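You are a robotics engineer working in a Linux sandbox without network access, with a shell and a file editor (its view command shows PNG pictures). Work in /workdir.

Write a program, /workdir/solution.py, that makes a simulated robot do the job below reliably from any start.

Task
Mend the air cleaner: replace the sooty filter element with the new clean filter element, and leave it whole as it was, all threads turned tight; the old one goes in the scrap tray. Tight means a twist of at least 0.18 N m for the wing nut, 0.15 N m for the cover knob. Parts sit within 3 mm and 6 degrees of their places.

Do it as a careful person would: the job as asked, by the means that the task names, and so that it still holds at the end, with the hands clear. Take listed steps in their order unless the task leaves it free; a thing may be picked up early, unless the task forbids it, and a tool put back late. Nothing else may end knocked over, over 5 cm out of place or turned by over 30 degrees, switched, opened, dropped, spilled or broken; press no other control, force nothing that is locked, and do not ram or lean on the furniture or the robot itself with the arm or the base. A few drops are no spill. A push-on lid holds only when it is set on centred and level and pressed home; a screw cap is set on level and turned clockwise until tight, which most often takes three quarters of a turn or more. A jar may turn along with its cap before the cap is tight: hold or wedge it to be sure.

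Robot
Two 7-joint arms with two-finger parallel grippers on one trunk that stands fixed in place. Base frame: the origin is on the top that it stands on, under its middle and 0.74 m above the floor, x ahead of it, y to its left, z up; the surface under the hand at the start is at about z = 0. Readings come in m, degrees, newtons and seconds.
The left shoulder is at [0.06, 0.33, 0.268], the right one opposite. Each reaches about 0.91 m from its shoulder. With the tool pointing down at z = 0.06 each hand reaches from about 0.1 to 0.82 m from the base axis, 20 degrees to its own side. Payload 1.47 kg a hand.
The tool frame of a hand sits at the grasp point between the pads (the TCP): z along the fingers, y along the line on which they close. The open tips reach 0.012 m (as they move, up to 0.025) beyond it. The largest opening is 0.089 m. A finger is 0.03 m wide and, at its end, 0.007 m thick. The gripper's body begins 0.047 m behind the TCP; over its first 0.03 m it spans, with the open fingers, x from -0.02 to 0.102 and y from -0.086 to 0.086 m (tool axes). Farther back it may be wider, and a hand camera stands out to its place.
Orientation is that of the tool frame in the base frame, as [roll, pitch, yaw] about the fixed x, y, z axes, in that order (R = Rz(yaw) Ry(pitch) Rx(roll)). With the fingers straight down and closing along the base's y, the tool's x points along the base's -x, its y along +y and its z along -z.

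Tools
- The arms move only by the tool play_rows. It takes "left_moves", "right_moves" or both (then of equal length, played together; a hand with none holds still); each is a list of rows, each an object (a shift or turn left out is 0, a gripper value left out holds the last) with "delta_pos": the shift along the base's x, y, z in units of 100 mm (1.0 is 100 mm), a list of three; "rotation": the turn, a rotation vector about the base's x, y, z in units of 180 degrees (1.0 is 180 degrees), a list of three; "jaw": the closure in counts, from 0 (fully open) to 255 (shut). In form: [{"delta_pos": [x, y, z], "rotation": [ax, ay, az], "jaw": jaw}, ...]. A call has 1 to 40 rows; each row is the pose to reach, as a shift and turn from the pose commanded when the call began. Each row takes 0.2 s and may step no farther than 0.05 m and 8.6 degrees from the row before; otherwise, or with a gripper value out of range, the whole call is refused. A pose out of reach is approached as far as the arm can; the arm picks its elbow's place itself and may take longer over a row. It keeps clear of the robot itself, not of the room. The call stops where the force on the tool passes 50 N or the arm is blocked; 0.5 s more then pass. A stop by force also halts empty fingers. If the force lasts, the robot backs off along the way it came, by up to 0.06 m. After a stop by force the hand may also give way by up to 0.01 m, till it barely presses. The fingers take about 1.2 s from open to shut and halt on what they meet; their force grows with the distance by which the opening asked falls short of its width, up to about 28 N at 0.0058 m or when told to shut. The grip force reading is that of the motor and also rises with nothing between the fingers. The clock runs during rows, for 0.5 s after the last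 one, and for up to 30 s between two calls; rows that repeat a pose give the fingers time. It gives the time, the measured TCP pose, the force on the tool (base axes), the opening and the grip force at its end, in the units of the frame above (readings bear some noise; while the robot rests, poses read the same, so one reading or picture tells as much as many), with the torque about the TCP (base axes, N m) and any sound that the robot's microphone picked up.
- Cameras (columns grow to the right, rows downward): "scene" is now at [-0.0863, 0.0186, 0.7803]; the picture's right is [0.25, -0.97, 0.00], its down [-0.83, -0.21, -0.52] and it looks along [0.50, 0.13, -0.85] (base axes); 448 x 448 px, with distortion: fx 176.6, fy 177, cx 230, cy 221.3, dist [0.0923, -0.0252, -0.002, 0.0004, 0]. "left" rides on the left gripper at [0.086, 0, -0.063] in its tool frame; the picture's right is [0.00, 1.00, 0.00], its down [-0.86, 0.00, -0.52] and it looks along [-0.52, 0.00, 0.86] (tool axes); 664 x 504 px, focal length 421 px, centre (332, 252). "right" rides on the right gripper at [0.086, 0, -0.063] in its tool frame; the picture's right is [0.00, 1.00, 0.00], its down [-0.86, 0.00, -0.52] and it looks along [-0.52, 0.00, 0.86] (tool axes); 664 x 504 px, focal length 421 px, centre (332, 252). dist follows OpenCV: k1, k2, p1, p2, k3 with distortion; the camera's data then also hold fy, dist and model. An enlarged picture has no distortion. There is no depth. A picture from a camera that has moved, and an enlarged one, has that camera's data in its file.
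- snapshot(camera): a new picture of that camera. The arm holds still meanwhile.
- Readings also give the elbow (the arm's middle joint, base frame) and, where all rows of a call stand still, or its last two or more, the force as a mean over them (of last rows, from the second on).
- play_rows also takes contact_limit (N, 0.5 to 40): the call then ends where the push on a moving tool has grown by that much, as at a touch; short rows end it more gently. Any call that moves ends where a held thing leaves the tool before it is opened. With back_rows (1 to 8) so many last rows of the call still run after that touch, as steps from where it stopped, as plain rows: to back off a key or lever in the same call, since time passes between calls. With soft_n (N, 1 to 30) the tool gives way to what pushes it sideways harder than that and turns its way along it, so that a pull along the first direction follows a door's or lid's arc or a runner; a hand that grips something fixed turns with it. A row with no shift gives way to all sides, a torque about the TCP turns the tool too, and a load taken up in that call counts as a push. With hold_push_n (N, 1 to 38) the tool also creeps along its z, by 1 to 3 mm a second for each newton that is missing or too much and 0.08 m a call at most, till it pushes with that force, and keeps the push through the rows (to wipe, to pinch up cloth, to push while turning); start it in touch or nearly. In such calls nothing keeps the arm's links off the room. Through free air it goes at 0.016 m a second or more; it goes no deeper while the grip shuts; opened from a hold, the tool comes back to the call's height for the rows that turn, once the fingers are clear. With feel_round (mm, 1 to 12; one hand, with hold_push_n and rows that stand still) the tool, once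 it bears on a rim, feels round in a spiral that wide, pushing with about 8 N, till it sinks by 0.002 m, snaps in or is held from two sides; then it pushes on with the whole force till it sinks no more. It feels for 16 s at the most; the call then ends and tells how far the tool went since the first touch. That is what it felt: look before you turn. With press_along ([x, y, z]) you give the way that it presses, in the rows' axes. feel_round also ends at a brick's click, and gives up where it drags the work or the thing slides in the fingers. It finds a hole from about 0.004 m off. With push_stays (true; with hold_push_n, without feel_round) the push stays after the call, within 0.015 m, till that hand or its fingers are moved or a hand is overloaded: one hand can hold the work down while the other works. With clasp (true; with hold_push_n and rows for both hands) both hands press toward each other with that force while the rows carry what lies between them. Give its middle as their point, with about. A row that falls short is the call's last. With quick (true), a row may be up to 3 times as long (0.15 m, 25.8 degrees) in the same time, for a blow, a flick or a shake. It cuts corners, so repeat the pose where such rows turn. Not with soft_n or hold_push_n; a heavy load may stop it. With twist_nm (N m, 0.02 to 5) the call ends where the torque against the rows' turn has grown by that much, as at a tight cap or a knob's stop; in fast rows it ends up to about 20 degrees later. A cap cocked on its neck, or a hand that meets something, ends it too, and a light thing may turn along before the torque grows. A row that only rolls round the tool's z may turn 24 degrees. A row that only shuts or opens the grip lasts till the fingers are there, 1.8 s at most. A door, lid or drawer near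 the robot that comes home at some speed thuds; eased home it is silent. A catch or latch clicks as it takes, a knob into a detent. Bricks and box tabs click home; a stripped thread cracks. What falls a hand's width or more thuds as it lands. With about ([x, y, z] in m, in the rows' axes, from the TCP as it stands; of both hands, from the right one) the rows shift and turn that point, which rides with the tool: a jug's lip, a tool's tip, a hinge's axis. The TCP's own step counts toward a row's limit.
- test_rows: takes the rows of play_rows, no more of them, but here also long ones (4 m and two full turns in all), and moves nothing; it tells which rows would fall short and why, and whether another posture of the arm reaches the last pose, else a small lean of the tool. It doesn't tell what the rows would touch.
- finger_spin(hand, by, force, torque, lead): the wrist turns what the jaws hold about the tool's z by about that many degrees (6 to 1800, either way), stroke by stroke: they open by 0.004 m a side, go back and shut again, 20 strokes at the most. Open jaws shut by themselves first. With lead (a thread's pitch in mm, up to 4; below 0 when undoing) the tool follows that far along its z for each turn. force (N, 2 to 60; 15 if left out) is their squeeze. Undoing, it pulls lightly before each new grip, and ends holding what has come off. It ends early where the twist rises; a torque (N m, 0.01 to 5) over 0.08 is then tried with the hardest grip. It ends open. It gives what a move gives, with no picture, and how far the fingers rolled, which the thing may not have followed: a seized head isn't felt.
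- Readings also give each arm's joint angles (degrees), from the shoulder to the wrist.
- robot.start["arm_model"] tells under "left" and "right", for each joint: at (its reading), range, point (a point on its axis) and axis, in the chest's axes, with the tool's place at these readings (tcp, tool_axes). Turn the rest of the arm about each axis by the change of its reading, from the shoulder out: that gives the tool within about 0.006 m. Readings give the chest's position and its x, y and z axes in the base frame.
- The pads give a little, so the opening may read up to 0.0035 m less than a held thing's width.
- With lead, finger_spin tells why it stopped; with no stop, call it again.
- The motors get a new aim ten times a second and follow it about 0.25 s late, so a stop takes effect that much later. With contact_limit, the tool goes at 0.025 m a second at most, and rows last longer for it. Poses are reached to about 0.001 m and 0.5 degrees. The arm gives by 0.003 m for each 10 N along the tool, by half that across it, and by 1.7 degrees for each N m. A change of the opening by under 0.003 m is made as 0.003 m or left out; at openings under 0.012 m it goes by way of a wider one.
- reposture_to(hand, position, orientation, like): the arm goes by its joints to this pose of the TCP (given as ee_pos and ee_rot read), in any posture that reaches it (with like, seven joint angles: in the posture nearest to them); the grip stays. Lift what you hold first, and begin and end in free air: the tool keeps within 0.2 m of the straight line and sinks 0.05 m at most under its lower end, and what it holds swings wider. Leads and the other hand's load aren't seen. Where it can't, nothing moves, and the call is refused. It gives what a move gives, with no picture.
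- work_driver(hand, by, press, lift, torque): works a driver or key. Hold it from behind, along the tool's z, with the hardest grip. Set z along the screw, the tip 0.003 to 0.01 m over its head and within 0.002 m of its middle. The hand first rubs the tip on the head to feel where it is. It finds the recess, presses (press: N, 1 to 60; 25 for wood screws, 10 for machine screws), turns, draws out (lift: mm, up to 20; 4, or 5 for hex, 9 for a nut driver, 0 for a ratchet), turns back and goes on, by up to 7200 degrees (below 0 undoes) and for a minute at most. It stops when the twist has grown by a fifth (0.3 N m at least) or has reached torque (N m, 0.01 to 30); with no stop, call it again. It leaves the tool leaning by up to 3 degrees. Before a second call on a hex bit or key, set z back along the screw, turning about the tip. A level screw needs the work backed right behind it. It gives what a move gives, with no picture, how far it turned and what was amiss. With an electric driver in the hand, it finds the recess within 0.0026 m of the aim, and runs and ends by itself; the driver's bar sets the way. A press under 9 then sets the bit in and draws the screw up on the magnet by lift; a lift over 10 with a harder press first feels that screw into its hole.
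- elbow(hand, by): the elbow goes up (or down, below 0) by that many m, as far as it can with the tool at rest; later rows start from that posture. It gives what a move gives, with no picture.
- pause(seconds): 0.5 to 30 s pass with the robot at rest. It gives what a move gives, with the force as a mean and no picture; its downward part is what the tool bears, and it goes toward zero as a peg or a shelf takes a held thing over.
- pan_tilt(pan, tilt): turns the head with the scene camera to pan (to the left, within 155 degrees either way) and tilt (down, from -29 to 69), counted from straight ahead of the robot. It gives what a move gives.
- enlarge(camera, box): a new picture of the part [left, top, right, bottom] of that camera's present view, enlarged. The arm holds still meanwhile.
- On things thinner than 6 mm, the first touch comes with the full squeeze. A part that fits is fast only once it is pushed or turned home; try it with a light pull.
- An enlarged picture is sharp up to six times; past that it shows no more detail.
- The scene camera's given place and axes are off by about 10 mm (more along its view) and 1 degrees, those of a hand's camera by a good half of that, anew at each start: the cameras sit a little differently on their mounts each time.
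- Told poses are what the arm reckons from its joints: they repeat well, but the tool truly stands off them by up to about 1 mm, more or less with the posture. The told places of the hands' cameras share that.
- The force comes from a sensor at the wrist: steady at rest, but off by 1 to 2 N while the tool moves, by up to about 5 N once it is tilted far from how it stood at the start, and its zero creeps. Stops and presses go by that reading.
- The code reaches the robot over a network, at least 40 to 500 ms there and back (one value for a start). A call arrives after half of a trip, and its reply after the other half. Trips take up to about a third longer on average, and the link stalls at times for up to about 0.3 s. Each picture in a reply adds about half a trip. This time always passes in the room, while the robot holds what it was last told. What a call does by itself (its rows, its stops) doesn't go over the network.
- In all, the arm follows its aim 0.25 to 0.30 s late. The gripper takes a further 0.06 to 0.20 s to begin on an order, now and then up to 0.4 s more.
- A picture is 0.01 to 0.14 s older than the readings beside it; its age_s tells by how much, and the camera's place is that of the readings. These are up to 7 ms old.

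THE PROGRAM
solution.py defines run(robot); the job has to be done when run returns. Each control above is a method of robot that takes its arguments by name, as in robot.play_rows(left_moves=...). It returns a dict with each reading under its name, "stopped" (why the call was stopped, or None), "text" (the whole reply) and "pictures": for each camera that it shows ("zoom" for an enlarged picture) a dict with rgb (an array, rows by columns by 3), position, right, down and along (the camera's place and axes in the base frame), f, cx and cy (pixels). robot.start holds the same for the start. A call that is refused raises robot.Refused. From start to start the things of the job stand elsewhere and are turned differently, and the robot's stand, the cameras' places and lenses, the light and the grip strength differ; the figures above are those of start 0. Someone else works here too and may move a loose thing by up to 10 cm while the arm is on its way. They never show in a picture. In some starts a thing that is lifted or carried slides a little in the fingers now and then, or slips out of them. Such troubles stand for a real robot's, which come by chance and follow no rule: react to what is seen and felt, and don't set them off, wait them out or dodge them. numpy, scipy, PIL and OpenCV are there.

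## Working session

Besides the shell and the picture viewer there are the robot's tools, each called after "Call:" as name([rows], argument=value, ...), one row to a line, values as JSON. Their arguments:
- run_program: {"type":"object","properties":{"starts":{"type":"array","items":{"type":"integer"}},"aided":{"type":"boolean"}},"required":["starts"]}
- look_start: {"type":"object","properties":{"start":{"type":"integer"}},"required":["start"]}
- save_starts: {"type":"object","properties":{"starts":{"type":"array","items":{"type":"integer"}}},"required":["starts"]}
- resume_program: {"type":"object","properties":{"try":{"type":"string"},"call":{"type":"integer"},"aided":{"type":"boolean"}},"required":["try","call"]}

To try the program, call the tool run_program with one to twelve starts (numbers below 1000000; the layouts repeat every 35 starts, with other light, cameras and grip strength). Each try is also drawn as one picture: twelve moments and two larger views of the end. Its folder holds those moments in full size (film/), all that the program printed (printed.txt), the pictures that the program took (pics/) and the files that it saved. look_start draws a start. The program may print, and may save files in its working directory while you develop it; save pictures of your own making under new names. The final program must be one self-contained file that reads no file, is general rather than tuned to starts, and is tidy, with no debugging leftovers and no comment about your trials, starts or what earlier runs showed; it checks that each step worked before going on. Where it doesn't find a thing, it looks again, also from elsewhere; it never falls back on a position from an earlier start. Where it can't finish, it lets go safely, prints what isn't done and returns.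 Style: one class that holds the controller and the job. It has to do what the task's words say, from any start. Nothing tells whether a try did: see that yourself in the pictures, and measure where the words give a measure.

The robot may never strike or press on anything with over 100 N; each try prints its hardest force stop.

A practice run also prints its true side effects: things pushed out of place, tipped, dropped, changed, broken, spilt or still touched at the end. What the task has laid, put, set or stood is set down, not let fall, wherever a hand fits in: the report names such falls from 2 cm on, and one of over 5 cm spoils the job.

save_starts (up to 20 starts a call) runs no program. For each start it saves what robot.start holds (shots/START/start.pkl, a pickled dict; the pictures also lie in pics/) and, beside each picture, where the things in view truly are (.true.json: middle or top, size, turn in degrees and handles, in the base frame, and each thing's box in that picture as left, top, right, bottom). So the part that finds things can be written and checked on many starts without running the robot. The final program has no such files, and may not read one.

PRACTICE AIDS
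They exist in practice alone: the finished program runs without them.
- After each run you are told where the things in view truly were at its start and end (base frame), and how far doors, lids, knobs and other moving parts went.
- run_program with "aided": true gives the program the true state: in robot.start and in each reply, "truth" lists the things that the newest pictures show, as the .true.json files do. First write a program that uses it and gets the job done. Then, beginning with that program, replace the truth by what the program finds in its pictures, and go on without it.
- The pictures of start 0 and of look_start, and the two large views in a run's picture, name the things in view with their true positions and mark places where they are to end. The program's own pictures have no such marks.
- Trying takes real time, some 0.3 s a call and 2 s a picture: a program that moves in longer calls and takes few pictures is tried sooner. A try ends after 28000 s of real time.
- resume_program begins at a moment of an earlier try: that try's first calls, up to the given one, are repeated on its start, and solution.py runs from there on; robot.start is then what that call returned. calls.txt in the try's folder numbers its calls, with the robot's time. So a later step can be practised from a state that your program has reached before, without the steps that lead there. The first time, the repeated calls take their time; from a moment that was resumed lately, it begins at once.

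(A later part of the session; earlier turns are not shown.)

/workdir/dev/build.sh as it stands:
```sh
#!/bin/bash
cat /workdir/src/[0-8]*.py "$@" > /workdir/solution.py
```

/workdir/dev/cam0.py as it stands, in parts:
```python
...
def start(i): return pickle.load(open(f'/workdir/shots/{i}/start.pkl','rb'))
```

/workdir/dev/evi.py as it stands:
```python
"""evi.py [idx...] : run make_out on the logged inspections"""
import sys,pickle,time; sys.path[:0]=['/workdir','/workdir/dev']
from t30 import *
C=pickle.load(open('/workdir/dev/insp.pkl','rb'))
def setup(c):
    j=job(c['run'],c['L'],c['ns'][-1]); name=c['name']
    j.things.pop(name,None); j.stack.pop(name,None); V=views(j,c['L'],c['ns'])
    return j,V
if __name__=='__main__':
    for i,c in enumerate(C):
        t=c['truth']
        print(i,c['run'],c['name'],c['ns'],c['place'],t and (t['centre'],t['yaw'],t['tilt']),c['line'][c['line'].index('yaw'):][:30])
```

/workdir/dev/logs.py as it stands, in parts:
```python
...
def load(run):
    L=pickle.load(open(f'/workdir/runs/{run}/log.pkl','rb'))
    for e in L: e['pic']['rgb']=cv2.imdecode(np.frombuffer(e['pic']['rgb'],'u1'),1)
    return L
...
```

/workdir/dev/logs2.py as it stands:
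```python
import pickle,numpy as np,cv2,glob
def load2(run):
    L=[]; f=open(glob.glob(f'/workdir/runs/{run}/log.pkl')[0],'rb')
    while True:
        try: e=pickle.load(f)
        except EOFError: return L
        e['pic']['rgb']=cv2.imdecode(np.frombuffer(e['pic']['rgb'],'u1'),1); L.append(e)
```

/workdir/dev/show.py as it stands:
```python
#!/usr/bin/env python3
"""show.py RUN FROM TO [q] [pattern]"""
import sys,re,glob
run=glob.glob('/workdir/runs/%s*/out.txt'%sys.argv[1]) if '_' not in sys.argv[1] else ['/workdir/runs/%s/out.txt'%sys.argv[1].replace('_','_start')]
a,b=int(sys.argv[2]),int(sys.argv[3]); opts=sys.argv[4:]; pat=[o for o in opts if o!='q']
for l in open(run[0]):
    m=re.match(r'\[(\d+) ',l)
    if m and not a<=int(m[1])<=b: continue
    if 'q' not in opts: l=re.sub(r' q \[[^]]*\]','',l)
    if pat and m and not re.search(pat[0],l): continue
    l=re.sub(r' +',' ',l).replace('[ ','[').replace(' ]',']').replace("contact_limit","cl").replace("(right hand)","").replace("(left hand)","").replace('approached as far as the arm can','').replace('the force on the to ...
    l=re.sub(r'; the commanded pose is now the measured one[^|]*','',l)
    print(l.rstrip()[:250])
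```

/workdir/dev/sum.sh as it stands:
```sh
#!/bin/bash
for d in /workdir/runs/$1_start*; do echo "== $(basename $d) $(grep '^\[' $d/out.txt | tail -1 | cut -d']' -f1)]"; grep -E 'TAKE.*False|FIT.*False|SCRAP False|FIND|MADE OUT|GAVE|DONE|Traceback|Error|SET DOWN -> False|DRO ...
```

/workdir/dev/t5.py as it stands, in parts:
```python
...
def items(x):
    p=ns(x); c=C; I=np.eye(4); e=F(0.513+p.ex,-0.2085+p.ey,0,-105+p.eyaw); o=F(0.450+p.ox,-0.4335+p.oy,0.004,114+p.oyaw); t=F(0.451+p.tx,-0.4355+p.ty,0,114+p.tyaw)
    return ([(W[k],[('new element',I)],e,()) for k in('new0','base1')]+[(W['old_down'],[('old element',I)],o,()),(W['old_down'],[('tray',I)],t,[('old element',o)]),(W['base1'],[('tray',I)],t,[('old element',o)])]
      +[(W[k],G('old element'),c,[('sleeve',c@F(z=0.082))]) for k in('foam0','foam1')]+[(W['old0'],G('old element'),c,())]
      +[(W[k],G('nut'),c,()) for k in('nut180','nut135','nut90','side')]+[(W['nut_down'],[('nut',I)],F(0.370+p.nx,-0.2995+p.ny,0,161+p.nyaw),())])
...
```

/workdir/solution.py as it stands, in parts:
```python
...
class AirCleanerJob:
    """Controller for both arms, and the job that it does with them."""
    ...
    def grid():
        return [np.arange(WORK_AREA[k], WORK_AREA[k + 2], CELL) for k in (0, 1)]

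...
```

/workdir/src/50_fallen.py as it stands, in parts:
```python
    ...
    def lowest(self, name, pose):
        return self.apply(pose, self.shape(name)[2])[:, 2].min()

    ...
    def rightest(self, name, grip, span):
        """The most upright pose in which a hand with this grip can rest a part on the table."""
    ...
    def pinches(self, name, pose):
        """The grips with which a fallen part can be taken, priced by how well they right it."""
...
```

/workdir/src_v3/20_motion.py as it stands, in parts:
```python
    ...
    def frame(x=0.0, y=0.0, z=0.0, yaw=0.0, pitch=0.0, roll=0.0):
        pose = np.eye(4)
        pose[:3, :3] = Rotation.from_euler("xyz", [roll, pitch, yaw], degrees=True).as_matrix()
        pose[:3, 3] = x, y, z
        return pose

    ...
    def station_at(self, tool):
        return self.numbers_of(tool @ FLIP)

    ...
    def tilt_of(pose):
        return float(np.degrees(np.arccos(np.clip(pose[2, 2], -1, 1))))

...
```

View /workdir/runs/034_start14/film.png

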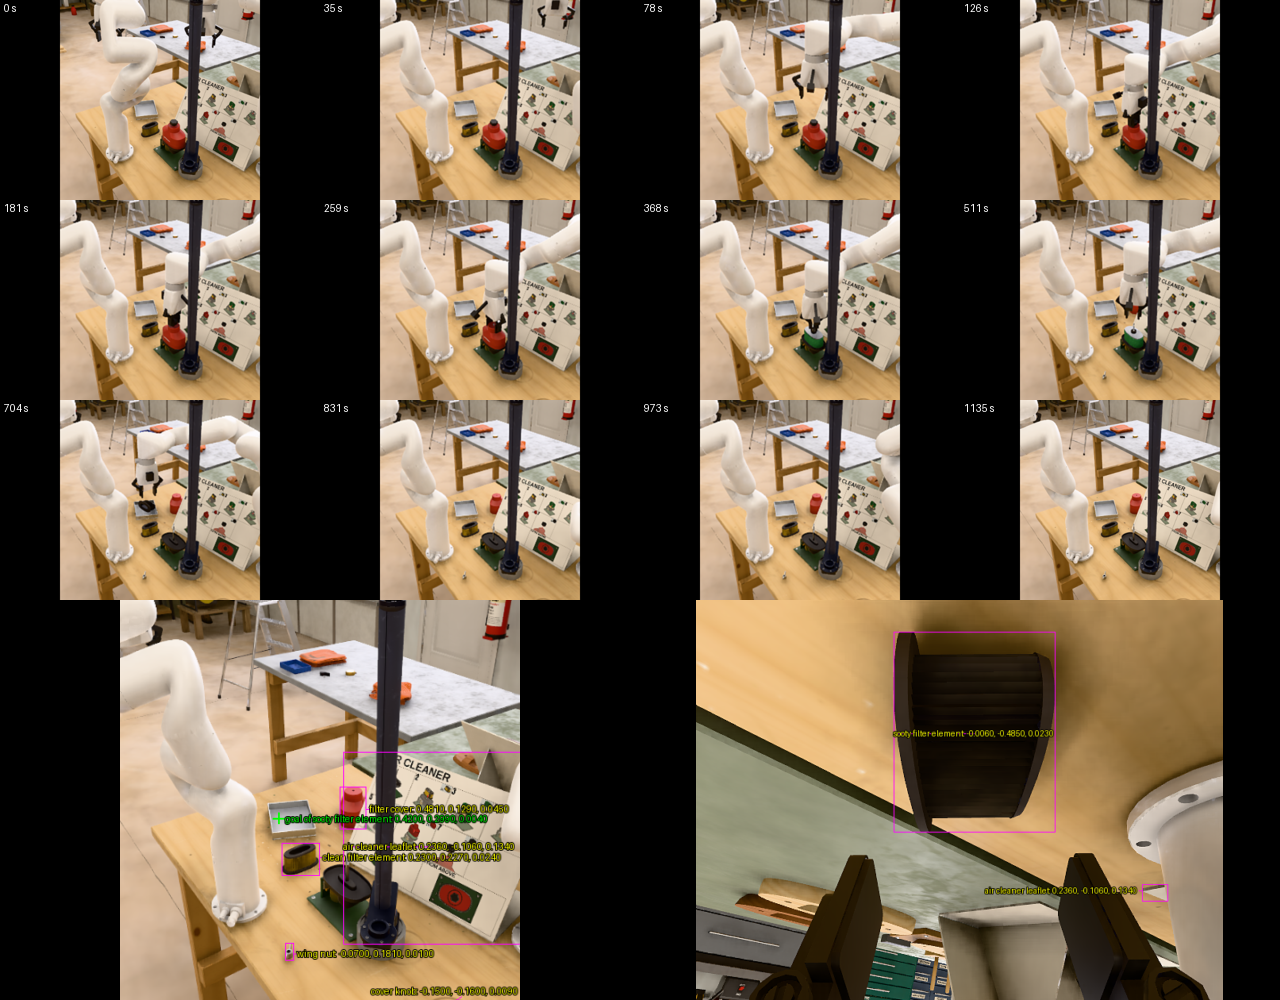

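```bash
cd /workdir; python3 - <<'EOF'
import sys,glob,json,collections,pickle,os; sys.path.insert(0,'/workdir/dev')
names=collections.defaultdict(dict)
for f in glob.glob('/workdir/runs/*/log.pkl'):
    run=f.split('/')[3]; s=int(run.split('start')[1])
    with open(f,'rb') as h:
        while True:
            try: e=pickle.load(h)
            except Exception: break
            if not isinstance(e,dict): break
            for t in e.get('truth') or []:
                if 'centre' in t: names[t['name']].setdefault(s,(t['centre'],t['yaw'],t['size']))
for k,v in names.items():
    print(k,len(v))
    if k not in('clean filter element','foam sleeve','filter plate','filter cover','cover knob','sooty filter element','scrap tray','wing nut'):
        for s in sorted(v): print('    ',s,v[s])
EOF
ls runs | sed 's/_start.*//' | uniq -c | tr '\n' ' '
```

```text
clean filter element 24
filter cover 24
cover knob 24
scrap tray 23
air cleaner leaflet 24
     0 ([0.434, -0.025, 0.133], -94.0, [0.42, 0.193, 0.265])
     1 ([0.369, 0.151, 0.133], -71.0, [0.42, 0.193, 0.265])
     2 ([0.415, -0.012, 0.133], -79.0, [0.42, 0.193, 0.265])
     4 ([-0.162, -0.148, 0.133], 88.0, [0.42, 0.193, 0.265])
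     5 ([0.239, -0.053, 0.133], -136.0, [0.42, 0.193, 0.265])
     6 ([-0.174, 0.291, 0.133], 99.0, [0.42, 0.193, 0.265])
     7 ([0.202, -0.032, 0.133], 78.0, [0.42, 0.193, 0.265])
     8 ([-0.194, 0.163, 0.133], 82.0, [0.42, 0.193, 0.265])
     9 ([-0.215, 0.143, 0.133], 73.0, [0.42, 0.193, 0.265])
     11 ([0.395, -0.036, 0.133], -99.0, [0.42, 0.193, 0.265])
     12 ([-0.166, -0.231, 0.133], 86.0, [0.42, 0.193, 0.265])
     14 ([0.238, -0.101, 0.133], -125.0, [0.42, 0.193, 0.265])
     15 ([-0.212, -0.29, 0.133], 79.0, [0.42, 0.193, 0.265])
     18 ([-0.203, -0.083, 0.133], 92.0, [0.42, 0.193, 0.265])
     22 ([0.228, 0.148, 0.133], 93.0, [0.42, 0.193, 0.265])
     25 ([-0.202, -0.249, 0.133], 91.0, [0.42, 0.193, 0.265])
     26 ([0.182, 0.006, 0.133], 90.0, [0.42, 0.193, 0.265])
     27 ([0.217, 0.087, 0.133], 92.0, [0.42, 0.193, 0.265])
     33 ([0.194, -0.044, 0.133], 92.0, [0.42, 0.193, 0.265])
     34 ([0.46, -0.193, 0.133], -91.0, [0.42, 0.193, 0.265])
     35 ([0.434, -0.025, 0.133], -94.0, [0.42, 0.193, 0.265])
     39 ([-0.162, -0.148, 0.133], 88.0, [0.42, 0.193, 0.265])
     57 ([0.228, 0.148, 0.133], 93.0, [0.42, 0.193, 0.265])
     69 ([0.46, -0.193, 0.133], -91.0, [0.42, 0.193, 0.265])
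foam sleeve 23
sooty filter element 23
filter plate 23
wing nut 23
wooden decoy leaflet 10
     1 ([0.741, 0.165, 0.133], 90.0, [0.42, 0.193, 0.265])
     5 ([0.535, -0.301, 0.133], 45.0, [0.42, 0.193, 0.265])
     9 ([-0.541, 0.135, 0.133], -90.0, [0.42, 0.193, 0.265])
     11 ([0.741, 0.065, 0.133], 90.0, [0.42, 0.193, 0.265])
     14 ([0.499, -0.337, 0.133], 45.0, [0.42, 0.193, 0.265])
     18 ([-0.541, -0.165, 0.133], -90.0, [0.42, 0.193, 0.265])
     33 ([-0.191, 0.085, 0.133], -90.0, [0.42, 0.193, 0.265])
     39 ([-0.491, -0.115, 0.133], -90.0, [0.42, 0.193, 0.265])
     57 ([-0.191, 0.185, 0.133], -90.0, [0.42, 0.193, 0.265])
     69 ([0.741, -0.135, 0.133], 90.0, [0.42, 0.193, 0.265])
      1 002       1 004       1 005       1 006       1 007       1 008       1 009       6 010       1 011       1 012       1 013       1 014       1 015       1 016       8 017      12 018      12 019       3 020       1 021      12 022       4 023       1 024       2 025       1 026       2 027       1 029       1 030       1 031       1 032       6 033      12 034 
```

View /workdir/pics/s.png

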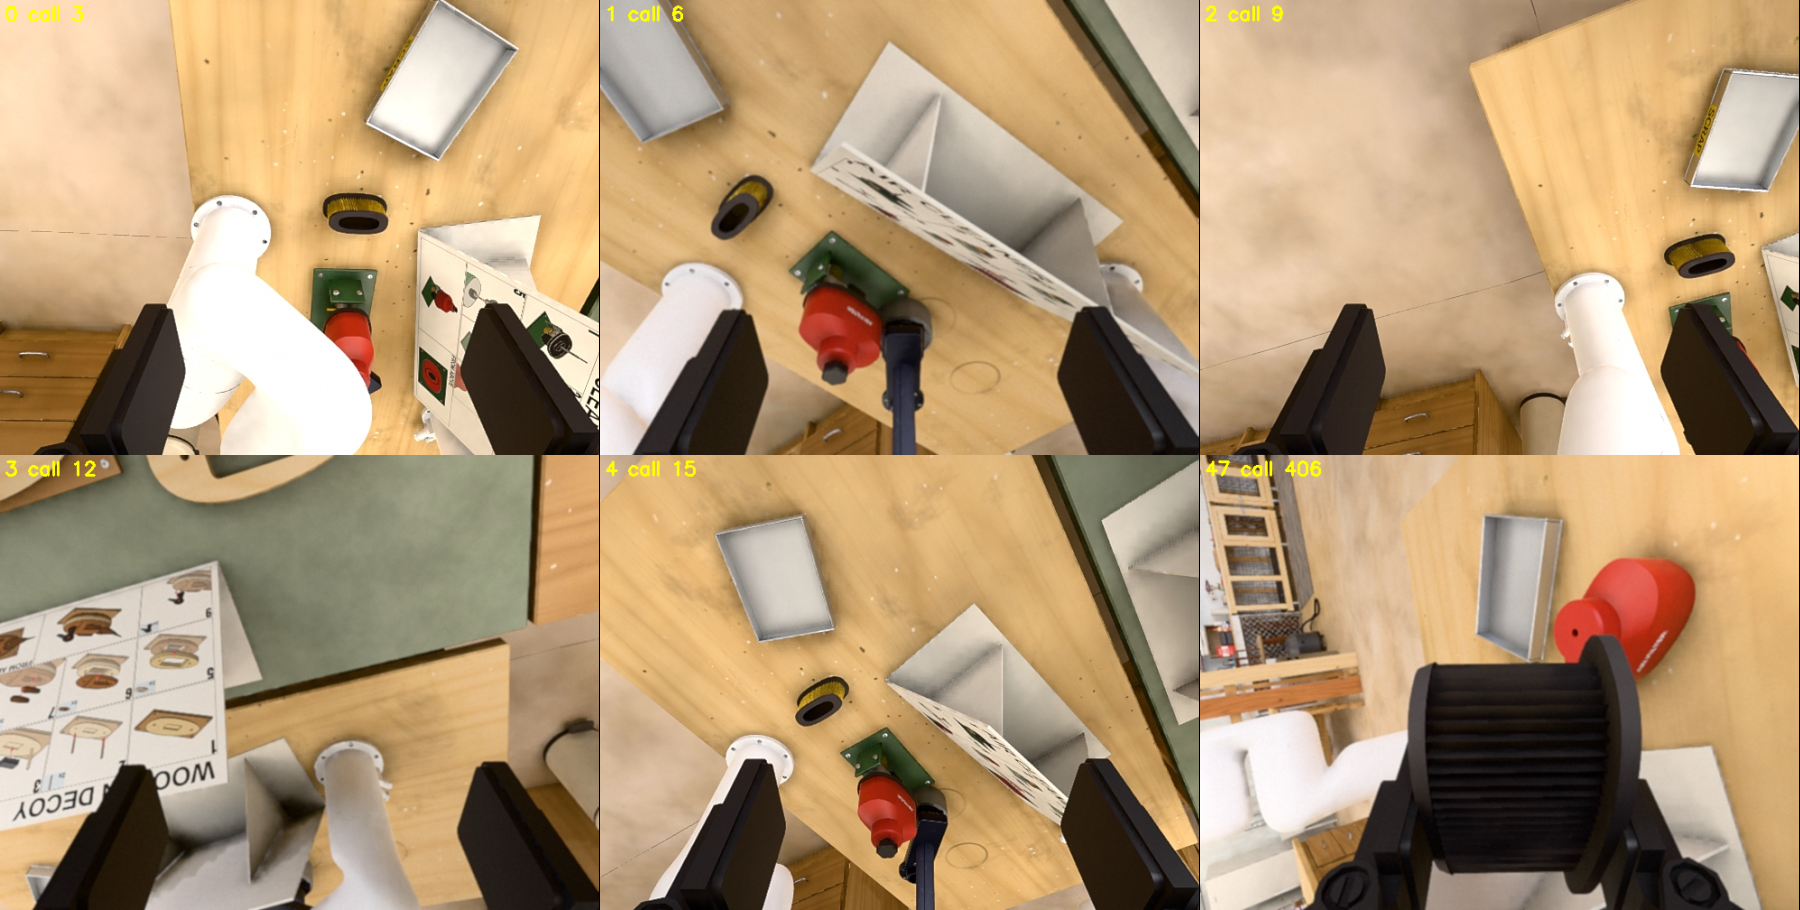

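```bash
cd /workdir; python3 - <<'EOF'
import glob,re,numpy as np,sys
sys.path[:0]=['/workdir','/workdir/dev']
from logs2 import load2
import solution as S
for f in sorted(glob.glob('runs/03[34]_start*/out.txt')):
    q=[list(map(int,m.split())) for m in re.findall(r' q \[([^]]*)\]',open(f).read())]; q=np.array(q)
    L=load2(f.split('/')[1]); m=L[-1]['mem']; c=m['things']['cleaner']; l=m['things'].get('leaflet')
    out=''
    if 'brink' in m:
        xs,ys=S.AirCleanerJob.grid(); P=np.stack(np.meshgrid(xs,ys),-1)[m['brink']<0.999]; loc=(P-c[:2,3])@c[:2,:2]
        sg=np.sign((l[:2,3]-c[:2,3])@c[:2,1]); out='far %.2f near %.2f along %.2f %.2f leaflet %s'%((loc[:,1]*sg).max(),(loc[:,1]*sg).min(),loc[:,0].min(),loc[:,0].max(),((l[:2,3]-c[:2,3])@c[:2,:2]).round(2))
    print(f[5:16],'q4 max',q[:,3].max(),'n>160',(q[:,3]>160).sum(),out, len(re.findall('leant',open(f).read())))
import pickle; print(pickle.load(open('shots/0/start.pkl','rb'))['arm_model']['right']['range'])
EOF
cat dev/plan.py; cat dev/mock.py | head -80
```

```text
033_start0/ q4 max 167 n>160 8  0
033_start11 q4 max 173 n>160 24  0
033_start15 q4 max 180 n>160 161  0
033_start34 q4 max 170 n>160 113  0
033_start4/ q4 max 173 n>160 242  0
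033_start6/ q4 max 177 n>160 288  0
034_start1/ q4 max 176 n>160 513 far 0.43 near -0.24 along -0.59 0.58 leaflet [-0.01 -0.22] 0
034_start12 q4 max 173 n>160 353 far 0.45 near -0.24 along -0.58 0.58 leaflet [-0.1   0.26] 0
034_start14 q4 max 174 n>160 46 far 0.44 near -0.23 along -0.59 0.59 leaflet [-0.02 -0.25] 6
034_start18 q4 max 178 n>160 250 far 0.45 near -0.25 along -0.59 0.59 leaflet [0.09 0.26] 0
034_start2/ q4 max 175 n>160 77 far 0.44 near -0.26 along -0.59 0.59 leaflet [ 0.01 -0.27] 0
034_start22 q4 max 163 n>160 5 far 0.44 near -0.24 along -0.59 0.59 leaflet [-0.03  0.17] 0
034_start25 q4 max 179 n>160 226 far 0.46 near -0.24 along -0.58 0.60 leaflet [-0.06  0.25] 0
034_start26 q4 max 162 n>160 12 far 0.44 near -0.23 along -0.59 0.59 leaflet [-0.13  0.19] 0
034_start33 q4 max 177 n>160 21 far 0.44 near -0.24 along -0.58 0.59 leaflet [-0.12  0.2 ] 0
034_start34 q4 max 174 n>160 142 far 0.44 near -0.24 along -0.59 0.59 leaflet [-0.05 -0.32] 0
034_start8/ q4 max 179 n>160 416 far 0.44 near -0.24 along -0.60 0.58 leaflet [-0.02  0.3 ] 0
034_start9/ q4 max 174 n>160 198 far 0.44 near -0.24 along -0.61 0.60 leaflet [-0.    0.27] 1
[[-175.0, 175.0], [-116.0, 118.0], [-175.0, 175.0], [-3.0, 181.0], [-175.0, 175.0], [-95.0, 178.0], [-175.0, 175.0]]
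import sys,pickle,time,os,glob; sys.path[:0]=['/workdir','/workdir/dev']
import solution as S,mock,numpy as np,cv2
from logs import load
from logs2 import load2
np.set_printoptions(precision=3,suppress=True,linewidth=200)
T=pickle.load(open('/workdir/dev/truth.pkl','rb'))
class M(mock.Mock):
    def pause(s,seconds): s.t+=0.8; return s.reply()
    def test_rows(s,**k): return {'text':''}
    def reply(s):
        r=super().reply()
        for h in s.A: r[h+'_grip_force']=28
        return r
class J(S.AirCleanerJob):
    verbose=False; mingap=1; notes=[]
    def survey(self):
        s=self.s; f=f'/workdir/dev/cache/{s}.pkl'
        if not os.path.exists(f):
            runs=sorted(glob.glob(f'/workdir/runs/02[2-9]_start{s}/log.pkl'))
            L=load2(runs[0].split('/')[3]) if runs else load(T[s]['run']); keep=dict(self.state)
            V=[self.view_of(h,self.robot.start['pictures'][h]) for h in S.SIDE]
            for e in L: self.state.update(e['state']); V.append(self.view_of(e['hand'],e['pic']))
            self.take_stock(V,("cleaner", "leaflet", "tray", "new element")); self.state=keep
            pickle.dump((self.things,self.bare_table(V)),open(f,'wb'))
        self.things,self.bare=pickle.load(open(f,"rb")); self.outline_table()
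        for n in ('cleaner','new element'):
            t=T[s].get({'cleaner':'filter cover','new element':'clean filter element'}[n]); self.things[n]=self.frame(*t['centre'][:2],0,t['yaw'])
        for hand in sorted(S.SIDE, key=lambda hand: -S.SIDE[hand] * self.station(hand)[1]): self.rest(hand)
    def call(self,c,**a):
        h=self.holder(); p=h and self.tool(h)[:3,3]; r=super().call(c,**a)
        if h and c in('play_rows','reposture_to'):
            q=self.tool(h)[:3,3]; self.tracks.append([p,q]); d=np.linalg.norm(q-p); self.carried+=d; self.exposed+=d*(self.at(self.brink,np.linspace(p,q,10))>0.8).mean()
        return r
    def look(self,hand): self.aim[hand]=self.tool(hand); return {'tool':self.tool(hand),'held':[]}
    def measure(self,views,group,pose,*a,**k): return pose,0.9
    def note_table(self,v): pass
    def calibrate(self,hand):
        V=[]
        for height, aside in ((0.32, 0.07), (0.32, -0.07), (0.24, 0.0)): V+=self.look_from_above(hand, self.things["cleaner"], height, V, aside)
        self.notes.append('cal %s %s'%(hand[0],[(round(self.yaw_of(v['tool'])),float(round(v['tool'][2,3],2))) for v in V])); self.mounts[hand]=np.eye(4)
    def set_jaws(self,hand,w):
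        r=super().set_jaws(hand,w)
        if w<self.span+1e-4: self.robot.w[hand]=self.span; self.state[hand+'_width']=r=self.span
        return r
    def take(self,hand,name,leans):
        self.span=S.PARTS[name]['span']; r=super().take(hand,name,leans); self.notes.append(('' if r else '!!')+hand[0]+':'+name[:3]+('/%.0f'%self.station(hand)[4] if len(leans)>1 else '')); return r
    def unscrew(self,hand,name):
        st=self.station(hand)
        for i in range(2): self.roll(hand,180); self.regrip(hand,name,st,-180)
        self.roll(hand,180); self.set_jaws(hand,0); return True
    def screw_on(self,hand,name,seat):
        st=self.station(hand)
        for i in range(2): self.roll(hand,-180); self.regrip(hand,name,st,180)
        self.roll(hand,-90); self.set_jaws(hand,0); return True
    def lower(self,hand,z,g): self.move_to_height(hand,z); return 0
    def approach(self,hand,options,width=None,ignore=(),prices=0.0):
        k=super().approach(hand,options,width,ignore,prices)
        if k is None: self.notes.append('NONE')
        else:
            tb=self.hand_balls(self.width(hand) if width is None else width,self.loads[hand]); o=np.array(options[k],float); o[:,3]+=self.station(hand)[3]-o[0,3]
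            _,g,_=self.rehearse(hand,self.posture(hand)[None],o[None],tb,ignore)
            if g[0]<0.012: self.notes.append('(gap %.0f)'%(g[0]*1000))
        return k
    def set_down(self,hand,pose):
        self.placed.append((self.loads[hand][0],pose)); return super().set_down(hand,pose)
def draw(j,s):
    im=cv2.cvtColor((j.bare*200).astype('u1'),cv2.COLOR_GRAY2BGR); im[...,2]=np.maximum(im[...,2],j.brink*255); im=cv2.resize(im,None,fx=4,fy=4,interpolation=cv2.INTER_NEAREST)
    def px(p): return ((p[...,:2]-S.WORK_AREA[:2])*400+2).astype(np.int32)
    for n,p in j.first+j.placed:
        l,b,_=S.PARTS[n]['size']; c=j.apply(p,np.array([[1,1,0],[1,-1,0],[-1,-1,0],[-1,1,0]])*[l/2,b/2,0]); cv2.polylines(im,[px(c)],True,(0,0,255) if (n,p) in [] or any(p is q for _,q in j.placed) else (255,128,0),1); cv2.putText(im,n[:2],tuple(px(p[:3,3]).tolist()),0,0.35,(0,160,0),1)
    for tr in j.tracks: cv2.polylines(im,[px(np.array(tr))],False,(0,200,200),1)
    for y in (0.33,-0.33): cv2.circle(im,tuple(px(np.array([0.06,y])).tolist()),20,(255,0,255),1)
    im=np.ascontiguousarray(np.rot90(im[::-1],1)); cv2.putText(im,str(s),(5,25),0,0.8,(0,255,255),2); return im
if __name__=='__main__':
    os.makedirs('/workdir/dev/cache',exist_ok=True)
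    for s in (map(int,sys.argv[1:]) if sys.argv[1:] else range(35)):
        r=M(s); j=J(r); j.s=s; j.notes=[]; j.placed=[]; j.tracks=[]; j.carried=j.exposed=0; t=time.time(); j.span=0
        sv=j.survey
        def survey(): sv(); j.first=list(j.things.items())
        j.survey=survey
        try: j.mend()
        except RuntimeError as e: j.notes.append('GAVE UP '+str(e))
        print(s,'cpu %.0f t %.0f rep %d carried %.1f exposed %.2f'%(time.time()-t,r.t,r.nrep,j.carried,j.exposed),*j.notes,flush=True); cv2.imwrite(f'/workdir/dev/cache/{s}.png',draw(j,s))
import sys,numpy as np,pickle
sys.path.insert(0,'/workdir/dev')
from kin0 import *
class Mock:
    class Refused(Exception): pass
    def __init__(s,i):
        s.start=pickle.load(open(f'/workdir/shots/{i}/start.pkl','rb')); st=s.start
        s.A={h:Arm(st['arm_model'][h],np.array(st['chest position'])) for h in('left','right')}
        s.q={h:np.radians(st[h+'_joint angles']) for h in s.A}; s.w={h:0.0888 for h in s.A}; s.t=0; s.rng=np.random.default_rng(i); s.nrep=0
    def reply(s):
        r={'time':s.t,'stopped':None,'text':''}
        for h in s.A:
            p,R,_,_=s.A[h].fk(s.q[h]); r[h+'_ee_pos']=list(p); r[h+'_ee_rot']=list(Rot.from_matrix(R).as_euler('xyz',degrees=True))
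            r[h+'_joint angles']=np.degrees(s.q[h]).round(1).tolist(); r[h+'_width']=s.w[h]; r[h+'_wrist_force']=[0,0,0]
        return r
    def play_rows(s,left_moves=None,right_moves=None,**k):
        h='left' if left_moves else 'right'; p0,R0,_,_=s.A[h].fk(s.q[h]); lp=np.zeros(3); lr=np.zeros(3)
        for r in left_moves or right_moves:
            d=np.array(r['delta_pos'])/10; rv=np.array(r['rotation'])*np.pi
            assert np.linalg.norm(d-lp)<0.0501 and np.degrees((Rot.from_rotvec(rv)*Rot.from_rotvec(lr).inv()).magnitude())<24.1,(d-lp,rv,lr); lp=d; lr=rv
            s.q[h]=s.A[h].follow(s.q[h],p0+d,Rot.from_rotvec(rv).as_matrix()@R0,n=2); s.t+=0.2
            if 'jaw' in r: s.w[h]=0.0888*(1-r['jaw']/255)
        s.t+=0.8; return s.reply()
    def reposture_to(s,hand,position,orientation,like):
        s.t+=2.5; s.nrep+=1
        s.q[hand]=s.A[hand].follow(np.radians(like)+s.rng.normal(0,0.06,7),np.array(position),Rot.from_euler('xyz',orientation,degrees=True).as_matrix(),n=4); return s.reply()
    def snapshot(s,camera): return {'pictures':{camera:{'rgb':np.zeros((2,2,3),'u1')}}}
```

```bash
cd /workdir; grep -B3 -A3 leant runs/034_start9/out.txt | cut -c1-330; dev/sum.sh 034 600 | grep -A1 'start9\|start12'; python3 dev/show.py 034_12 1040 1260 'TAKE|SET DOWN|LINE UP|MADE|SLIPPED|DROPPED|stopped|measure nut.*merit 0.[4-9]' | cut -c1-200 | head -50
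```

```text
[49 115 252]    play l 2  [  -0.0124    0.1806    0.3987 -150.1   ] w 0.0888 0.1 F [ 0.1 -0.6  0.3] Tz 0.0 q [  18  -79   21  125   27  130 -109] 
[49 115 252] approach left 48 -> 29 8.4s
[51 116 254]    look 13 left [  -0.0126    0.1805    0.3992 -150.1       0.1      -0.1   ]
[52 126 277]    repo l 0  [ 0.0485  0.1646  0.3691 90.    ] w 0.0888 0.0 F [ 0.4 -0.3 -0.1] Tz 0.0 q [ 21 -74  22 133  24 118 129] the left upper arm leant on something, up to 12 N
[53 127 279]    play l 2  [ 0.0485  0.1648  0.3194 90.    ] w 0.0888 0.1 F [0.4 0.  0.3] Tz 0.0 q [ 22 -81  25 143  27 115 129] 
[53 127 279] approach left 48 -> 13 24.5s
[55 128 281]    look 14 left [ 0.0485  0.1648  0.3192 90.      0.      0.1   ]
== 034_start12 [1134 2318 3289]
174 TAKE right knob False;210 DROPPED cover [ 0.0996 -0.12 0.2552];213 FIND cover;224 ~tilt 6 merit 0.73 TRUE [0.1, -0.121, 0.132] tilt 6;335 DROPPED plate [ 0.0991 -0.1203 0.2143];338 FIND plate;349 ~tilt 0 merit 0.88 TRUE [0.1, -0.12, 0.133] tilt 0;359 DROPPED plate [ 0.0994 -0.1204 0.2326];362 FIND plate;373 ~tilt 0 merit 0.96 TRUE [0.1, -0.119, 0.133] tilt 0;406 DROPPED sleeve [ 0.0996 -0.1187 0.241 ];409 FIND sleeve;420 ~tilt 0 merit 1.01 TRUE [0.1, -0.12, 0.103] tilt 0;488 DROPPED old element [ 0.181 -0.2689 0.3402];491 FIND old element;506 ~tilt 5 merit 0.87 TRUE [0.168, -0.241, 0.027] 
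--
== 034_start9 [640 1189 1914]
122 DROPPED knob [ 0.0002 -0.1197 0.2993];125 FIND knob;137 ~tilt 0 merit 0.90 TRUE [-0.001, -0.123, 0.009] tilt 0;173 DROPPED cover [0.0496 0.1298 0.2471];176 FIND cover;188 ~tilt 0 merit 0.86 TRUE [0.05, 0.13, 0.123] tilt 0;434 TAKE left plate False;438 FIND plate;454 ~tilt 0 merit 1.05 TRUE [-0.071, -0.126, 0.007] tilt 0;494 DROPPED nut [0.2304 0.1196 0.2402];497 FIND nut;508 ~tilt 0 merit 0.78 TRUE [0.23, 0.121, 0.01] tilt 0;589 DROPPED cover [-0.2741 0.3871 0.3264];592 FIND cover;GAVE UP the cover is not to be found;
[1049 2130 3021] measure nut shift [0. 0. -0. -41.9 0. 0.] merit 0.61 err [0.3 -0.1 -0. -0.6] 0.1s
[1055 2141 3035] LINE UP right cover (array([-0.011, 0.159, 0.092, 135.004, 0. , -0.]), 'span 0.0530 price 0.0 after 0')
[1060 2151 3046] TAKE right cover True
[1070 2171 3075] play r 6 {'cl': 3} [0.1002 -0.1199 0.175 -177.4] w 0.0528 25.6 F [0.2 0.5 0.6] Tz -0.01 stopped in row 5 : TOUCH; the commanded pose now lies on the row's line, as far along as the to
[1080 2183 3090] LINE UP right knob (array([0.16 , 0.08 , 0.027, 179.815, 0. , 0.]), 'span 0.0305 price 0.0 after 0')
[1085 2192 3100] TAKE right knob True
[1093 2204 3119] play r 6 {'cl': 3} [0.0997 -0.1198 0.1993 150.3] w 0.0307 27.9 F [0.1 0.5 0.6] Tz 0.0 stopped in row 5 : TOUCH; the commanded pose now lies on the row's line, as far along as the tool
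[1120 2298 3258] play r 8 {'twist_nm': 0.12} [0.0992 -0.1192 0.1952 137.9] w 0.0312 27.9 F [-1.6 -2.7 1.2] Tz -0.06 stopped in row 3 : TWIST
DONE
```

```bash
cd /workdir; for f in runs/03[34]_start*/out.txt; do echo -n "${f:5:11} "; grep -E 'search leaflet' $f | sed 's/.*leaflet//; s/\[[^]]*\]//; s/  */ /g; s/ [0-9.]*s$//' | tr '\n' '|'; echo; done;  python3 dev/show.py 034_12 840 1030 'TAKE|SET DOWN|LINE UP|MADE|SLIPPED|DROPPED|stopped|measure nut.*merit 0.[4-9]' | cut -c1-200 | head -50
```

```text
033_start0/  4 0.59 err [ 2. 9. 0. -2.]| 10 0.90 err [ 2. -7. 0. 2.] (old)|
033_start11  4 0.61 err [ 1. 12. 0. -5.]| 10 0.79 err [ 9. 4. 0. -1.] (old)|
033_start15  4 0.20| 10 0.41| 14 0.48|
033_start34  4 0.58 err [0. 1. 0. 3.]| 10 0.91 err [ 8. 9. 0. -1.] (old)|
033_start4/  4 0.22| 10 0.34| 14 0.54|
033_start6/  4 0.26| 10 0.34| 14 0.52|
034_start1/  4 0.55| 10 0.86 err [ 3. 9. 0. -1.] (old)|
034_start12  4 0.22| 10 0.37| 14 0.51|
034_start14  4 0.53 err [6. 5. 0. 1.]| 10 0.89 err [ 6. -3. 0. 1.]|
034_start18  4 0.22| 10 0.34| 14 0.54|
034_start2/  4 0.52 err [ 5. -12. 0. -1.]| 10 0.84 err [ 5. -4. 0. -1.] (old)|
034_start22  4 0.59 err [ 0. 4. 0. -5.]| 10 0.87 err [ 0. 4. 0. -1.]|
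034_start25  4 0.25| 10 0.34| 14 0.49|
034_start26  4 0.63 err [-18. -6. 0. -2.]| 10 0.87 err [-18. -6. 0. 2.]|
034_start33  4 0.66 err [2. 4. 0. 0.]| 10 0.94 err [2. 4. 0. 0.]|
034_start34  4 0.58 err [0. 1. 0. 3.]| 10 0.91 err [ 8. 9. 0. -1.] (old)|
034_start8/  4 0.29| 10 0.34| 14 0.51|
034_start9/  4 0.30| 10 0.32| 14 0.50|
[842 1696 2467] measure nut shift [-0.3 -0.4 0. 0.7 0. 0.] merit 0.73 err [0.3 0.6 0. 1.2] 1.0s
[842 1696 2467] LINE UP right nut (array([0.22 , 0.001, 0.028, -179.786, 0. , -0.]), 'span 0.0160 price 0.0 after 0')
[849 1708 2477] SLIPPED in play_rows
[863 1728 2503] measure nut shift [0.4 -0.4 -0.5 0.7 -0.5 1.6] merit 0.49 err [0.4 0.1 16. 0.4] tilt 96 0.5s
[863 1728 2505] MADE OUT nut [0.2204 -0.0539 0.0075] yaw 178 tilt 98 merit 0.49 TRUE [0.22, -0.054, 0.007] yaw 178.0 tilt 96
[868 1742 2519] measure nut shift [0.4 0.3 -0. -1. 0. 0.] merit 0.52 err [0.1 -0.2 15.9 -0.6] tilt 96 0.3s
[868 1742 2520] LINE UP right nut (array([0.217, -0.051, 0.031, -0.381, -2.238, -8.283]), 'span 0.0191 price 11.7 after 54')
[873 1752 2528] TAKE right nut True
[877 1762 2549] SET DOWN nut tilt 54 [0.235 -0.133 0.032 30. 0. 36.]
[881 1771 2561] play r 6 {'cl': 3} [0.235 -0.1326 0.0316 30.] w 0.016 27.9 F [0.9 0.6 0.5] Tz 0.06 stopped in row 5 : TOUCH; the commanded pose now lies on the row's line, as far along as the tool got
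[884 1775 2565] SET DOWN -> True
[895 1792 2587] measure nut shift [0.2 0.3 -0.8 5.9 1.6 4.6] merit 0.49 err [1. -0.4 14.3 1.4] tilt 96 0.5s
[895 1792 2590] MADE OUT nut [0.222 -0.1104 0.008] yaw -131 tilt 92 merit 0.49 TRUE [0.221, -0.11, 0.007] yaw -132.0 tilt 96
[900 1806 2604] measure nut shift [-0.2 -1. 0. -3.1 0. 0.] merit 0.43 err [0.7 0.8 15.3 -1.7] tilt 96 0.5s
[900 1806 2605] LINE UP right nut (array([0.227, -0.103, 0.031, 45.385, 18.732, -1.748]), 'span 0.0191 price 12.0 after 54')
[905 1817 2615] TAKE right nut True
[909 1826 2632] SET DOWN nut tilt 54 [0.244 -0.124 0.032 75. 0. 36.]
[913 1835 2644] play r 6 {'cl': 3} [0.2438 -0.1235 0.0298 75.] w 0.0168 27.5 F [0.4 0.5 0.5] Tz 0.04 stopped in row 6 : TOUCH; the commanded pose now lies on the row's line, as far along as the tool g
[916 1839 2648] SET DOWN -> True
[927 1856 2672] measure nut shift [-0.7 0.7 -0.7 5.3 1. 0.8] merit 0.51 err [0.8 -1. 17.4 1.] tilt 96 0.5s
[927 1856 2673] measure nut shift [-0.4 -1.3 -0.7 3.6 1.9 4.8] merit 0.46 err [-0.2 -1. 12.6 -1.6] tilt 96 0.4s
[927 1856 2674] MADE OUT nut [0.2238 -0.113 0.0094] yaw 55 tilt 107 merit 0.51 TRUE [0.223, -0.112, 0.007] yaw -126.0 tilt 96
[933 1874 2691] measure nut shift [-2.4 0.3 -0. 2. 0. 0.] merit 0.42 err [-1. -3.1 19.3 3.] tilt 96 0.2s
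[933 1874 2692] LINE UP right nut (array([0.223, -0.103, 0.035, -135.486, -45.633, 24.402]), 'span 0.0135 price 13.2 after 48')
[938 1884 2700] TAKE right nut True
[947 1907 2748] measure nut shift [-1.3 -0.4 1.4 0.2 2.6 -0.] merit 0.43 err [-0.2 -2.2 11.7 3.2] tilt 40 0.4s
[947 1907 2749] measure nut shift [-1. -0.3 1.4 0.9 3.2 -0.] merit 0.40 err [-0.2 -2.3 11.8 3.2] tilt 40 1.1s
[947 1907 2749] SET DOWN nut tilt 48 [0.231 -0.141 0.031 -157.002 -23.709 -46.837]
[951 1916 2763] play r 6 {'cl': 3} [0.2309 -0.1418 0.0326 -157.1] w 0.0125 27.2 F [0.5 0.7 0.4] Tz 0.09 stopped in row 5 : TOUCH; the commanded pose now lies on the row's line, as far along as the too
[954 1920 2769] SET DOWN -> True
[967 1940 2794] measure nut shift [-0.1 -0.3 -0.2 -5. 0. 0.] merit 0.68 err [-0.1 0.7 -0.2 -0.] 1.1s
[967 1940 2796] measure nut shift [-0.5 0.1 -4.1 0.9 -0.2 0.9] merit 0.67 err [-0.2 0.7 -0.1 0.1] 0.4s
[967 1940 2796] MADE OUT nut [0.2299 -0.1273 0.01] yaw -5 tilt 0 merit 0.75 TRUE [0.23, -0.128, 0.01] yaw 175.0 tilt 0
[972 1952 2808] measure nut shift [0. -0.3 0. -1.3 0. 0.] merit 0.70 err [-0.1 0.4 0. -1.3] 1.0s
[972 1952 2808] LINE UP right nut (array([0.23 , -0.128, 0.028, -6.338, 0. , -0.]), 'span 0.0160 price 0.0 after 0')
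[977 1962 2816] TAKE right nut True
[978 1964 2819] DROPPED nut [0.2305 -0.1274 0.24]
[992 1983 2842] measure nut shift [-0.1 -0.4 -0.1 2.4 0. 0.] merit 0.68 err [0.8 0. -0.1 -0.6] 1.3s
[992 1983 2843] measure nut shift [0.9 1. -3.3 1.2 -2.8 2.7] merit 0.66 err [0.7 0. 0.1 -0.6] 0.5s
[992 1983 2844] MADE OUT nut [0.2308 -0.127 0.01] yaw 176 tilt 0 merit 0.75 TRUE [0.23, -0.127, 0.01] yaw 177.0 tilt 0
[997 1996 2856] measure nut shift [-0.2 -0.1 0. -0.8 0. 0.] merit 0.66 err [0.9 0.1 0. -1.3] 0.9s
[997 1996 2856] LINE UP right nut (array([0.231, -0.127, 0.028, -4.345, 0. , -0.]), 'span 0.0160 price 0.0 after 0')
[1002 2006 2865] TAKE right nut True
[1006 2012 2875] measure nut shift [-0.2 -0.3 0.6 1.8 -0.1 -0.] merit 0.63 err [0.4 0.1 0.8 1.1] tilt 1 0.6s
[1006 2012 2877] measure nut shift [-0.5 -0.3 0.3 2.2 0. 0.] merit 0.64 err [0.4 -0.2 0.4 1.5] tilt 1 2.1s
[1010 2022 2887] play r 6 {'cl': 3} [0.0995 -0.1193 0.1713 105.3] w 0.016 28.4 F [0.2 0.4 0.7] Tz 0.0 stopped in row 5 : TOUCH; the commanded pose now lies on the row's line, as far along as the tool 
DONE
```

```bash
cd /workdir; cat > dev/t36.py <<'EOF'
import sys; sys.path[:0]=['/workdir','/workdir/dev']
from evi import *
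j,V=setup(C[8])
for name,rolls in (('nut',(96,180)),('knob',(49,90,180)),('plate',(146,180,(0,165))),('old element',(99,180)),('sleeve',(90,180)),('cover',(90,180))):
    if sys.argv[1:] and name not in sys.argv[1:]: continue
    for r in rolls:
        pose=j.frame(roll=r) if np.isscalar(r) else j.frame(roll=r[0],pitch=r[1]); pose=j.frame(z=-j.lowest(name,pose))@pose
        G=j.pinches(name,pose); print(name,r,len(G)); seen=set()
        for g in G:
            key=(round(g.span,3),round(j.tilt_of(j.rightest(name,g.pose,g.span))))
            if key in seen: continue
            seen.add(key); lie=j.rightest(name,g.pose,g.span)
            if len(seen)<5: print('    pick',j.station_at(pose@g.pose).round(3),'jawline',g.pose[:3,1].round(1),'span %.4f price %.1f after %.0f'%(g.span,g.price,key[1]),'put',j.station_at(lie@g.pose)[2:].round(3))
EOF
dev/build.sh > /dev/null; python3 dev/t36.py; python3 - <<'EOF'
import glob,re,numpy as np,sys,pickle
sys.path[:0]=['/workdir','/workdir/dev']
from logs2 import load2
for f in sorted(glob.glob('runs/03[34]_start*/out.txt')):
    L=load2(f.split('/')[1]); l=L[-1]['mem']['things'].get('leaflet')
    t=[t for e in L for t in e['truth'] or [] if t['name']=='air cleaner leaflet']
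    if t and l[0,3]<0: print(f[5:16],((l[:2,3]-t[0]['centre'][:2])*1000).round(),round(np.degrees(np.arctan2(l[1,0],l[0,0]))-t[0]['yaw']))
EOF
```

```text
nut 96 21
    pick [  0.     -0.019   0.03  -90.     36.      0.   ] jawline [-1.  0.  0.] span 0.0401 price 4.4 after 12 put [  0.023 -90.    -48.      0.   ]
    pick [  0.     -0.018   0.03  -90.     21.      0.   ] jawline [-1.  0.  0.] span 0.0401 price 4.9 after 18 put [  0.025 -90.    -57.      0.   ]
    pick [  0.     -0.012   0.029 -90.      6.     -0.   ] jawline [-1.  0.  0.] span 0.0401 price 6.6 after 30 put [  0.023 -90.    -60.      0.   ]
    pick [  0.     -0.019   0.03   90.    -36.      0.   ] jawline [ 1. -0. -0.] span 0.0401 price 6.8 after 24 put [ 0.028 90.    36.     0.   ]
nut 180 48
    pick [ -0.008  -0.      0.031 180.     30.      0.   ] jawline [-0. -1.  0.] span 0.0165 price 19.6 after 90 put [  0.028   0.    -60.     -0.   ]
    pick [ -0.015  -0.      0.028   0.    -60.     -0.   ] jawline [0. 1. 0.] span 0.0165 price 19.7 after 84 put [  0.032 180.     36.      0.   ]
    pick [ -0.013  -0.      0.031   0.    -45.     -0.   ] jawline [0. 1. 0.] span 0.0165 price 21.5 after 96 put [  0.035 180.     39.      0.   ]
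    pick [ -0.006  -0.      0.031 180.     15.      0.   ] jawline [-0. -1.  0.] span 0.0165 price 22.5 after 108 put [  0.033   0.    -57.     -0.   ]
knob 49 37
    pick [ -0.     -0.012   0.031 -90.     19.     -0.   ] jawline [-1.  0.  0.] span 0.0319 price 0.8 after 0 put [  0.024 -90.    -30.      0.   ]
    pick [ -0.     -0.007   0.03  -90.      4.      0.   ] jawline [-1.  0.  0.] span 0.0319 price 3.7 after 18 put [  0.025 -90.    -27.      0.   ]
    pick [ -0.009  -0.009   0.036 110.705   0.1   -22.17 ] jawline [ 0.9  0.5 -0. ] span 0.0320 price 3.9 after 12 put [  0.03 120.    33.     0.  ]
    pick [-0.    -0.002  0.031 90.    11.     0.   ] jawline [ 1. -0. -0.] span 0.0319 price 5.4 after 24 put [ 0.026 90.    36.     0.   ]
knob 90 46
    pick [ -0.     -0.023   0.028  90.    -60.      0.   ] jawline [ 1. -0. -0.] span 0.0319 price 3.5 after 6 put [ 0.025 90.    24.     0.   ]
    pick [ -0.     -0.018   0.03   90.    -45.      0.   ] jawline [ 1. -0. -0.] span 0.0319 price 5.3 after 18 put [ 0.024 90.    27.     0.   ]
    pick [ -0.     -0.016   0.032 -90.     30.      0.   ] jawline [-1.  0.  0.] span 0.0319 price 5.8 after 24 put [  0.024 -90.    -36.     -0.   ]
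    pick [ -0.     -0.012   0.033 -90.     15.      0.   ] jawline [-1.  0.  0.] span 0.0319 price 7.7 after 36 put [  0.024 -90.    -39.      0.   ]
knob 180 48
    pick [ -0.01  -0.     0.03 180.    30.     0.  ] jawline [-0. -1.  0.] span 0.0319 price 19.2 after 90 put [  0.026   0.    -60.     -0.   ]
    pick [ -0.017  -0.      0.027   0.    -60.     -0.   ] jawline [0. 1. 0.] span 0.0319 price 19.4 after 84 put [  0.031 180.     36.      0.   ]
    pick [ -0.012   0.007   0.03  -30.    -45.     -0.   ] jawline [-0.5  0.9  0. ] span 0.0320 price 21.1 after 96 put [   0.033 -150.      39.       0.   ]
    pick [ -0.005  -0.      0.03  180.     15.      0.   ] jawline [-0. -1.  0.] span 0.0319 price 22.1 after 108 put [  0.028   0.    -57.     -0.   ]
plate 146 0
plate 180 14
    pick [ -0.013  -0.      0.026   0.    -60.     -0.   ] jawline [0. 1. 0.] span 0.0520 price 17.2 after 72 put [  0.056 180.     48.      0.   ]
    pick [ -0.013  -0.      0.028   0.    -45.     -0.   ] jawline [0. 1. 0.] span 0.0520 price 18.9 after 84 put [  0.061 180.     51.      0.   ]
    pick [ -0.011  -0.      0.029 180.     30.      0.   ] jawline [-0. -1.  0.] span 0.0520 price 19.4 after 90 put [  0.061   0.    -60.     -0.   ]
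    pick [ -0.011  -0.      0.029   0.    -30.     -0.   ] jawline [0. 1. 0.] span 0.0520 price 20.6 after 96 put [  0.058 113.049  43.918 -43.655]
plate (0, 165) 14
    pick [  0.016   0.      0.027 180.    -60.      0.   ] jawline [0. 1. 0.] span 0.0520 price 14.4 after 60 put [  0.056 180.     45.      0.   ]
    pick [  0.014   0.      0.029 180.    -45.      0.   ] jawline [0. 1. 0.] span 0.0520 price 16.2 after 72 put [  0.06 180.    48.     0.  ]
    pick [ 0.01   0.     0.029  0.    30.     0.   ] jawline [-0. -1.  0.] span 0.0520 price 16.6 after 78 put [  0.059   0.    -57.     -0.   ]
    pick [  0.01    0.      0.029 180.    -30.      0.   ] jawline [0. 1. 0.] span 0.0520 price 17.8 after 84 put [  0.061 180.     51.      0.   ]
old element 99 14
    pick [ 0.    -0.027  0.041  0.     0.     9.   ] jawline [0. 0. 1.] span 0.0486 price 7.5 after 36 put [  0.048   2.769   8.75  -54.939]
old element 180 30
    pick [ -0.014  -0.      0.036   0.    -60.     -0.   ] jawline [0. 1. 0.] span 0.0524 price 15.6 after 66 put [  0.063 180.     54.      0.   ]
    pick [ -0.011  -0.      0.038   0.    -45.     -0.   ] jawline [0. 1. 0.] span 0.0524 price 18.5 after 84 put [  0.062 180.     51.      0.   ]
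    pick [ -0.01   -0.      0.041 180.     30.      0.   ] jawline [-0. -1.  0.] span 0.0524 price 19.2 after 90 put [  0.06   0.   -60.    -0.  ]
    pick [ -0.01   -0.      0.041   0.    -30.     -0.   ] jawline [0. 1. 0.] span 0.0524 price 21.6 after 102 put [  0.056 116.125  39.025 -39.016]
sleeve 90 14
    pick [ 0.    -0.021  0.05   0.     0.    -0.   ] jawline [0. 0. 1.] span 0.0410 price 7.6 after 36 put [  0.048   2.769   8.75  -54.939]
sleeve 180 14
    pick [ -0.016  -0.      0.029   0.    -60.     -0.   ] jawline [0. 1. 0.] span 0.0560 price 15.2 after 66 put [  0.066 180.     54.      0.   ]
    pick [ -0.013  -0.      0.033   0.    -45.     -0.   ] jawline [0. 1. 0.] span 0.0560 price 18.3 after 84 put [  0.065 180.     51.      0.   ]
    pick [ -0.009  -0.      0.036 180.     30.      0.   ] jawline [-0. -1.  0.] span 0.0560 price 19.0 after 90 put [  0.061   0.    -60.     -0.   ]
    pick [ -0.009  -0.      0.036   0.    -30.     -0.   ] jawline [0. 1. 0.] span 0.0560 price 20.2 after 96 put [  0.06  113.049  43.918 -43.655]
cover 90 16
    pick [ -0.007  -0.096   0.048 -73.898  25.659  33.69 ] jawline [-0.9 -0.5  0. ] span 0.0539 price 5.7 after 0 put [  0.096 -60.    -60.      0.   ]
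    pick [ -0.01   -0.095   0.053 -63.435  37.761  39.232] jawline [-0.9 -0.5  0. ] span 0.0533 price 5.8 after 0 put [  0.095 -60.    -45.     -0.   ]
    pick [ -0.003  -0.09    0.041 -82.369  12.953  30.867] jawline [-0.9 -0.5  0. ] span 0.0539 price 8.9 after 18 put [  0.102 -60.    -57.      0.   ]
    pick [  0.009  -0.086   0.051 -90.      0.    -30.   ] jawline [-0.9  0.5  0. ] span 0.0539 price 11.2 after 30 put [   0.107 -120.     -60.       0.   ]
cover 180 16
    pick [ -0.029  -0.      0.062   0.    -60.     -0.   ] jawline [0. 1. 0.] span 0.0714 price 15.6 after 60 put [  0.091 180.     60.      0.   ]
    pick [ -0.024  -0.      0.069   0.    -45.     -0.   ] jawline [0. 1. 0.] span 0.0714 price 18.7 after 78 put [  0.086 180.     57.      0.   ]
    pick [ -0.015  -0.      0.07  180.     30.      0.   ] jawline [-0. -1.  0.] span 0.0714 price 20.2 after 90 put [  0.075   0.    -60.     -0.   ]
    pick [ -0.005  -0.      0.064   0.    -15.     -0.   ] jawline [0. 1. 0.] span 0.0714 price 22.3 after 108 put [  0.062 -78.799  34.723  54.906]
033_start15 [-24. -14.] 1
033_start4/ [-2. 12.] 4
033_start6/ [ 2. 13.] 1
034_start12 [ 2. 15.] 2
034_start18 [-9.  3.] -4
034_start25 [-2. 17.] -3
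034_start8/ [-2. -3.] 2
034_start9/ [ -5. -15.] -1
```

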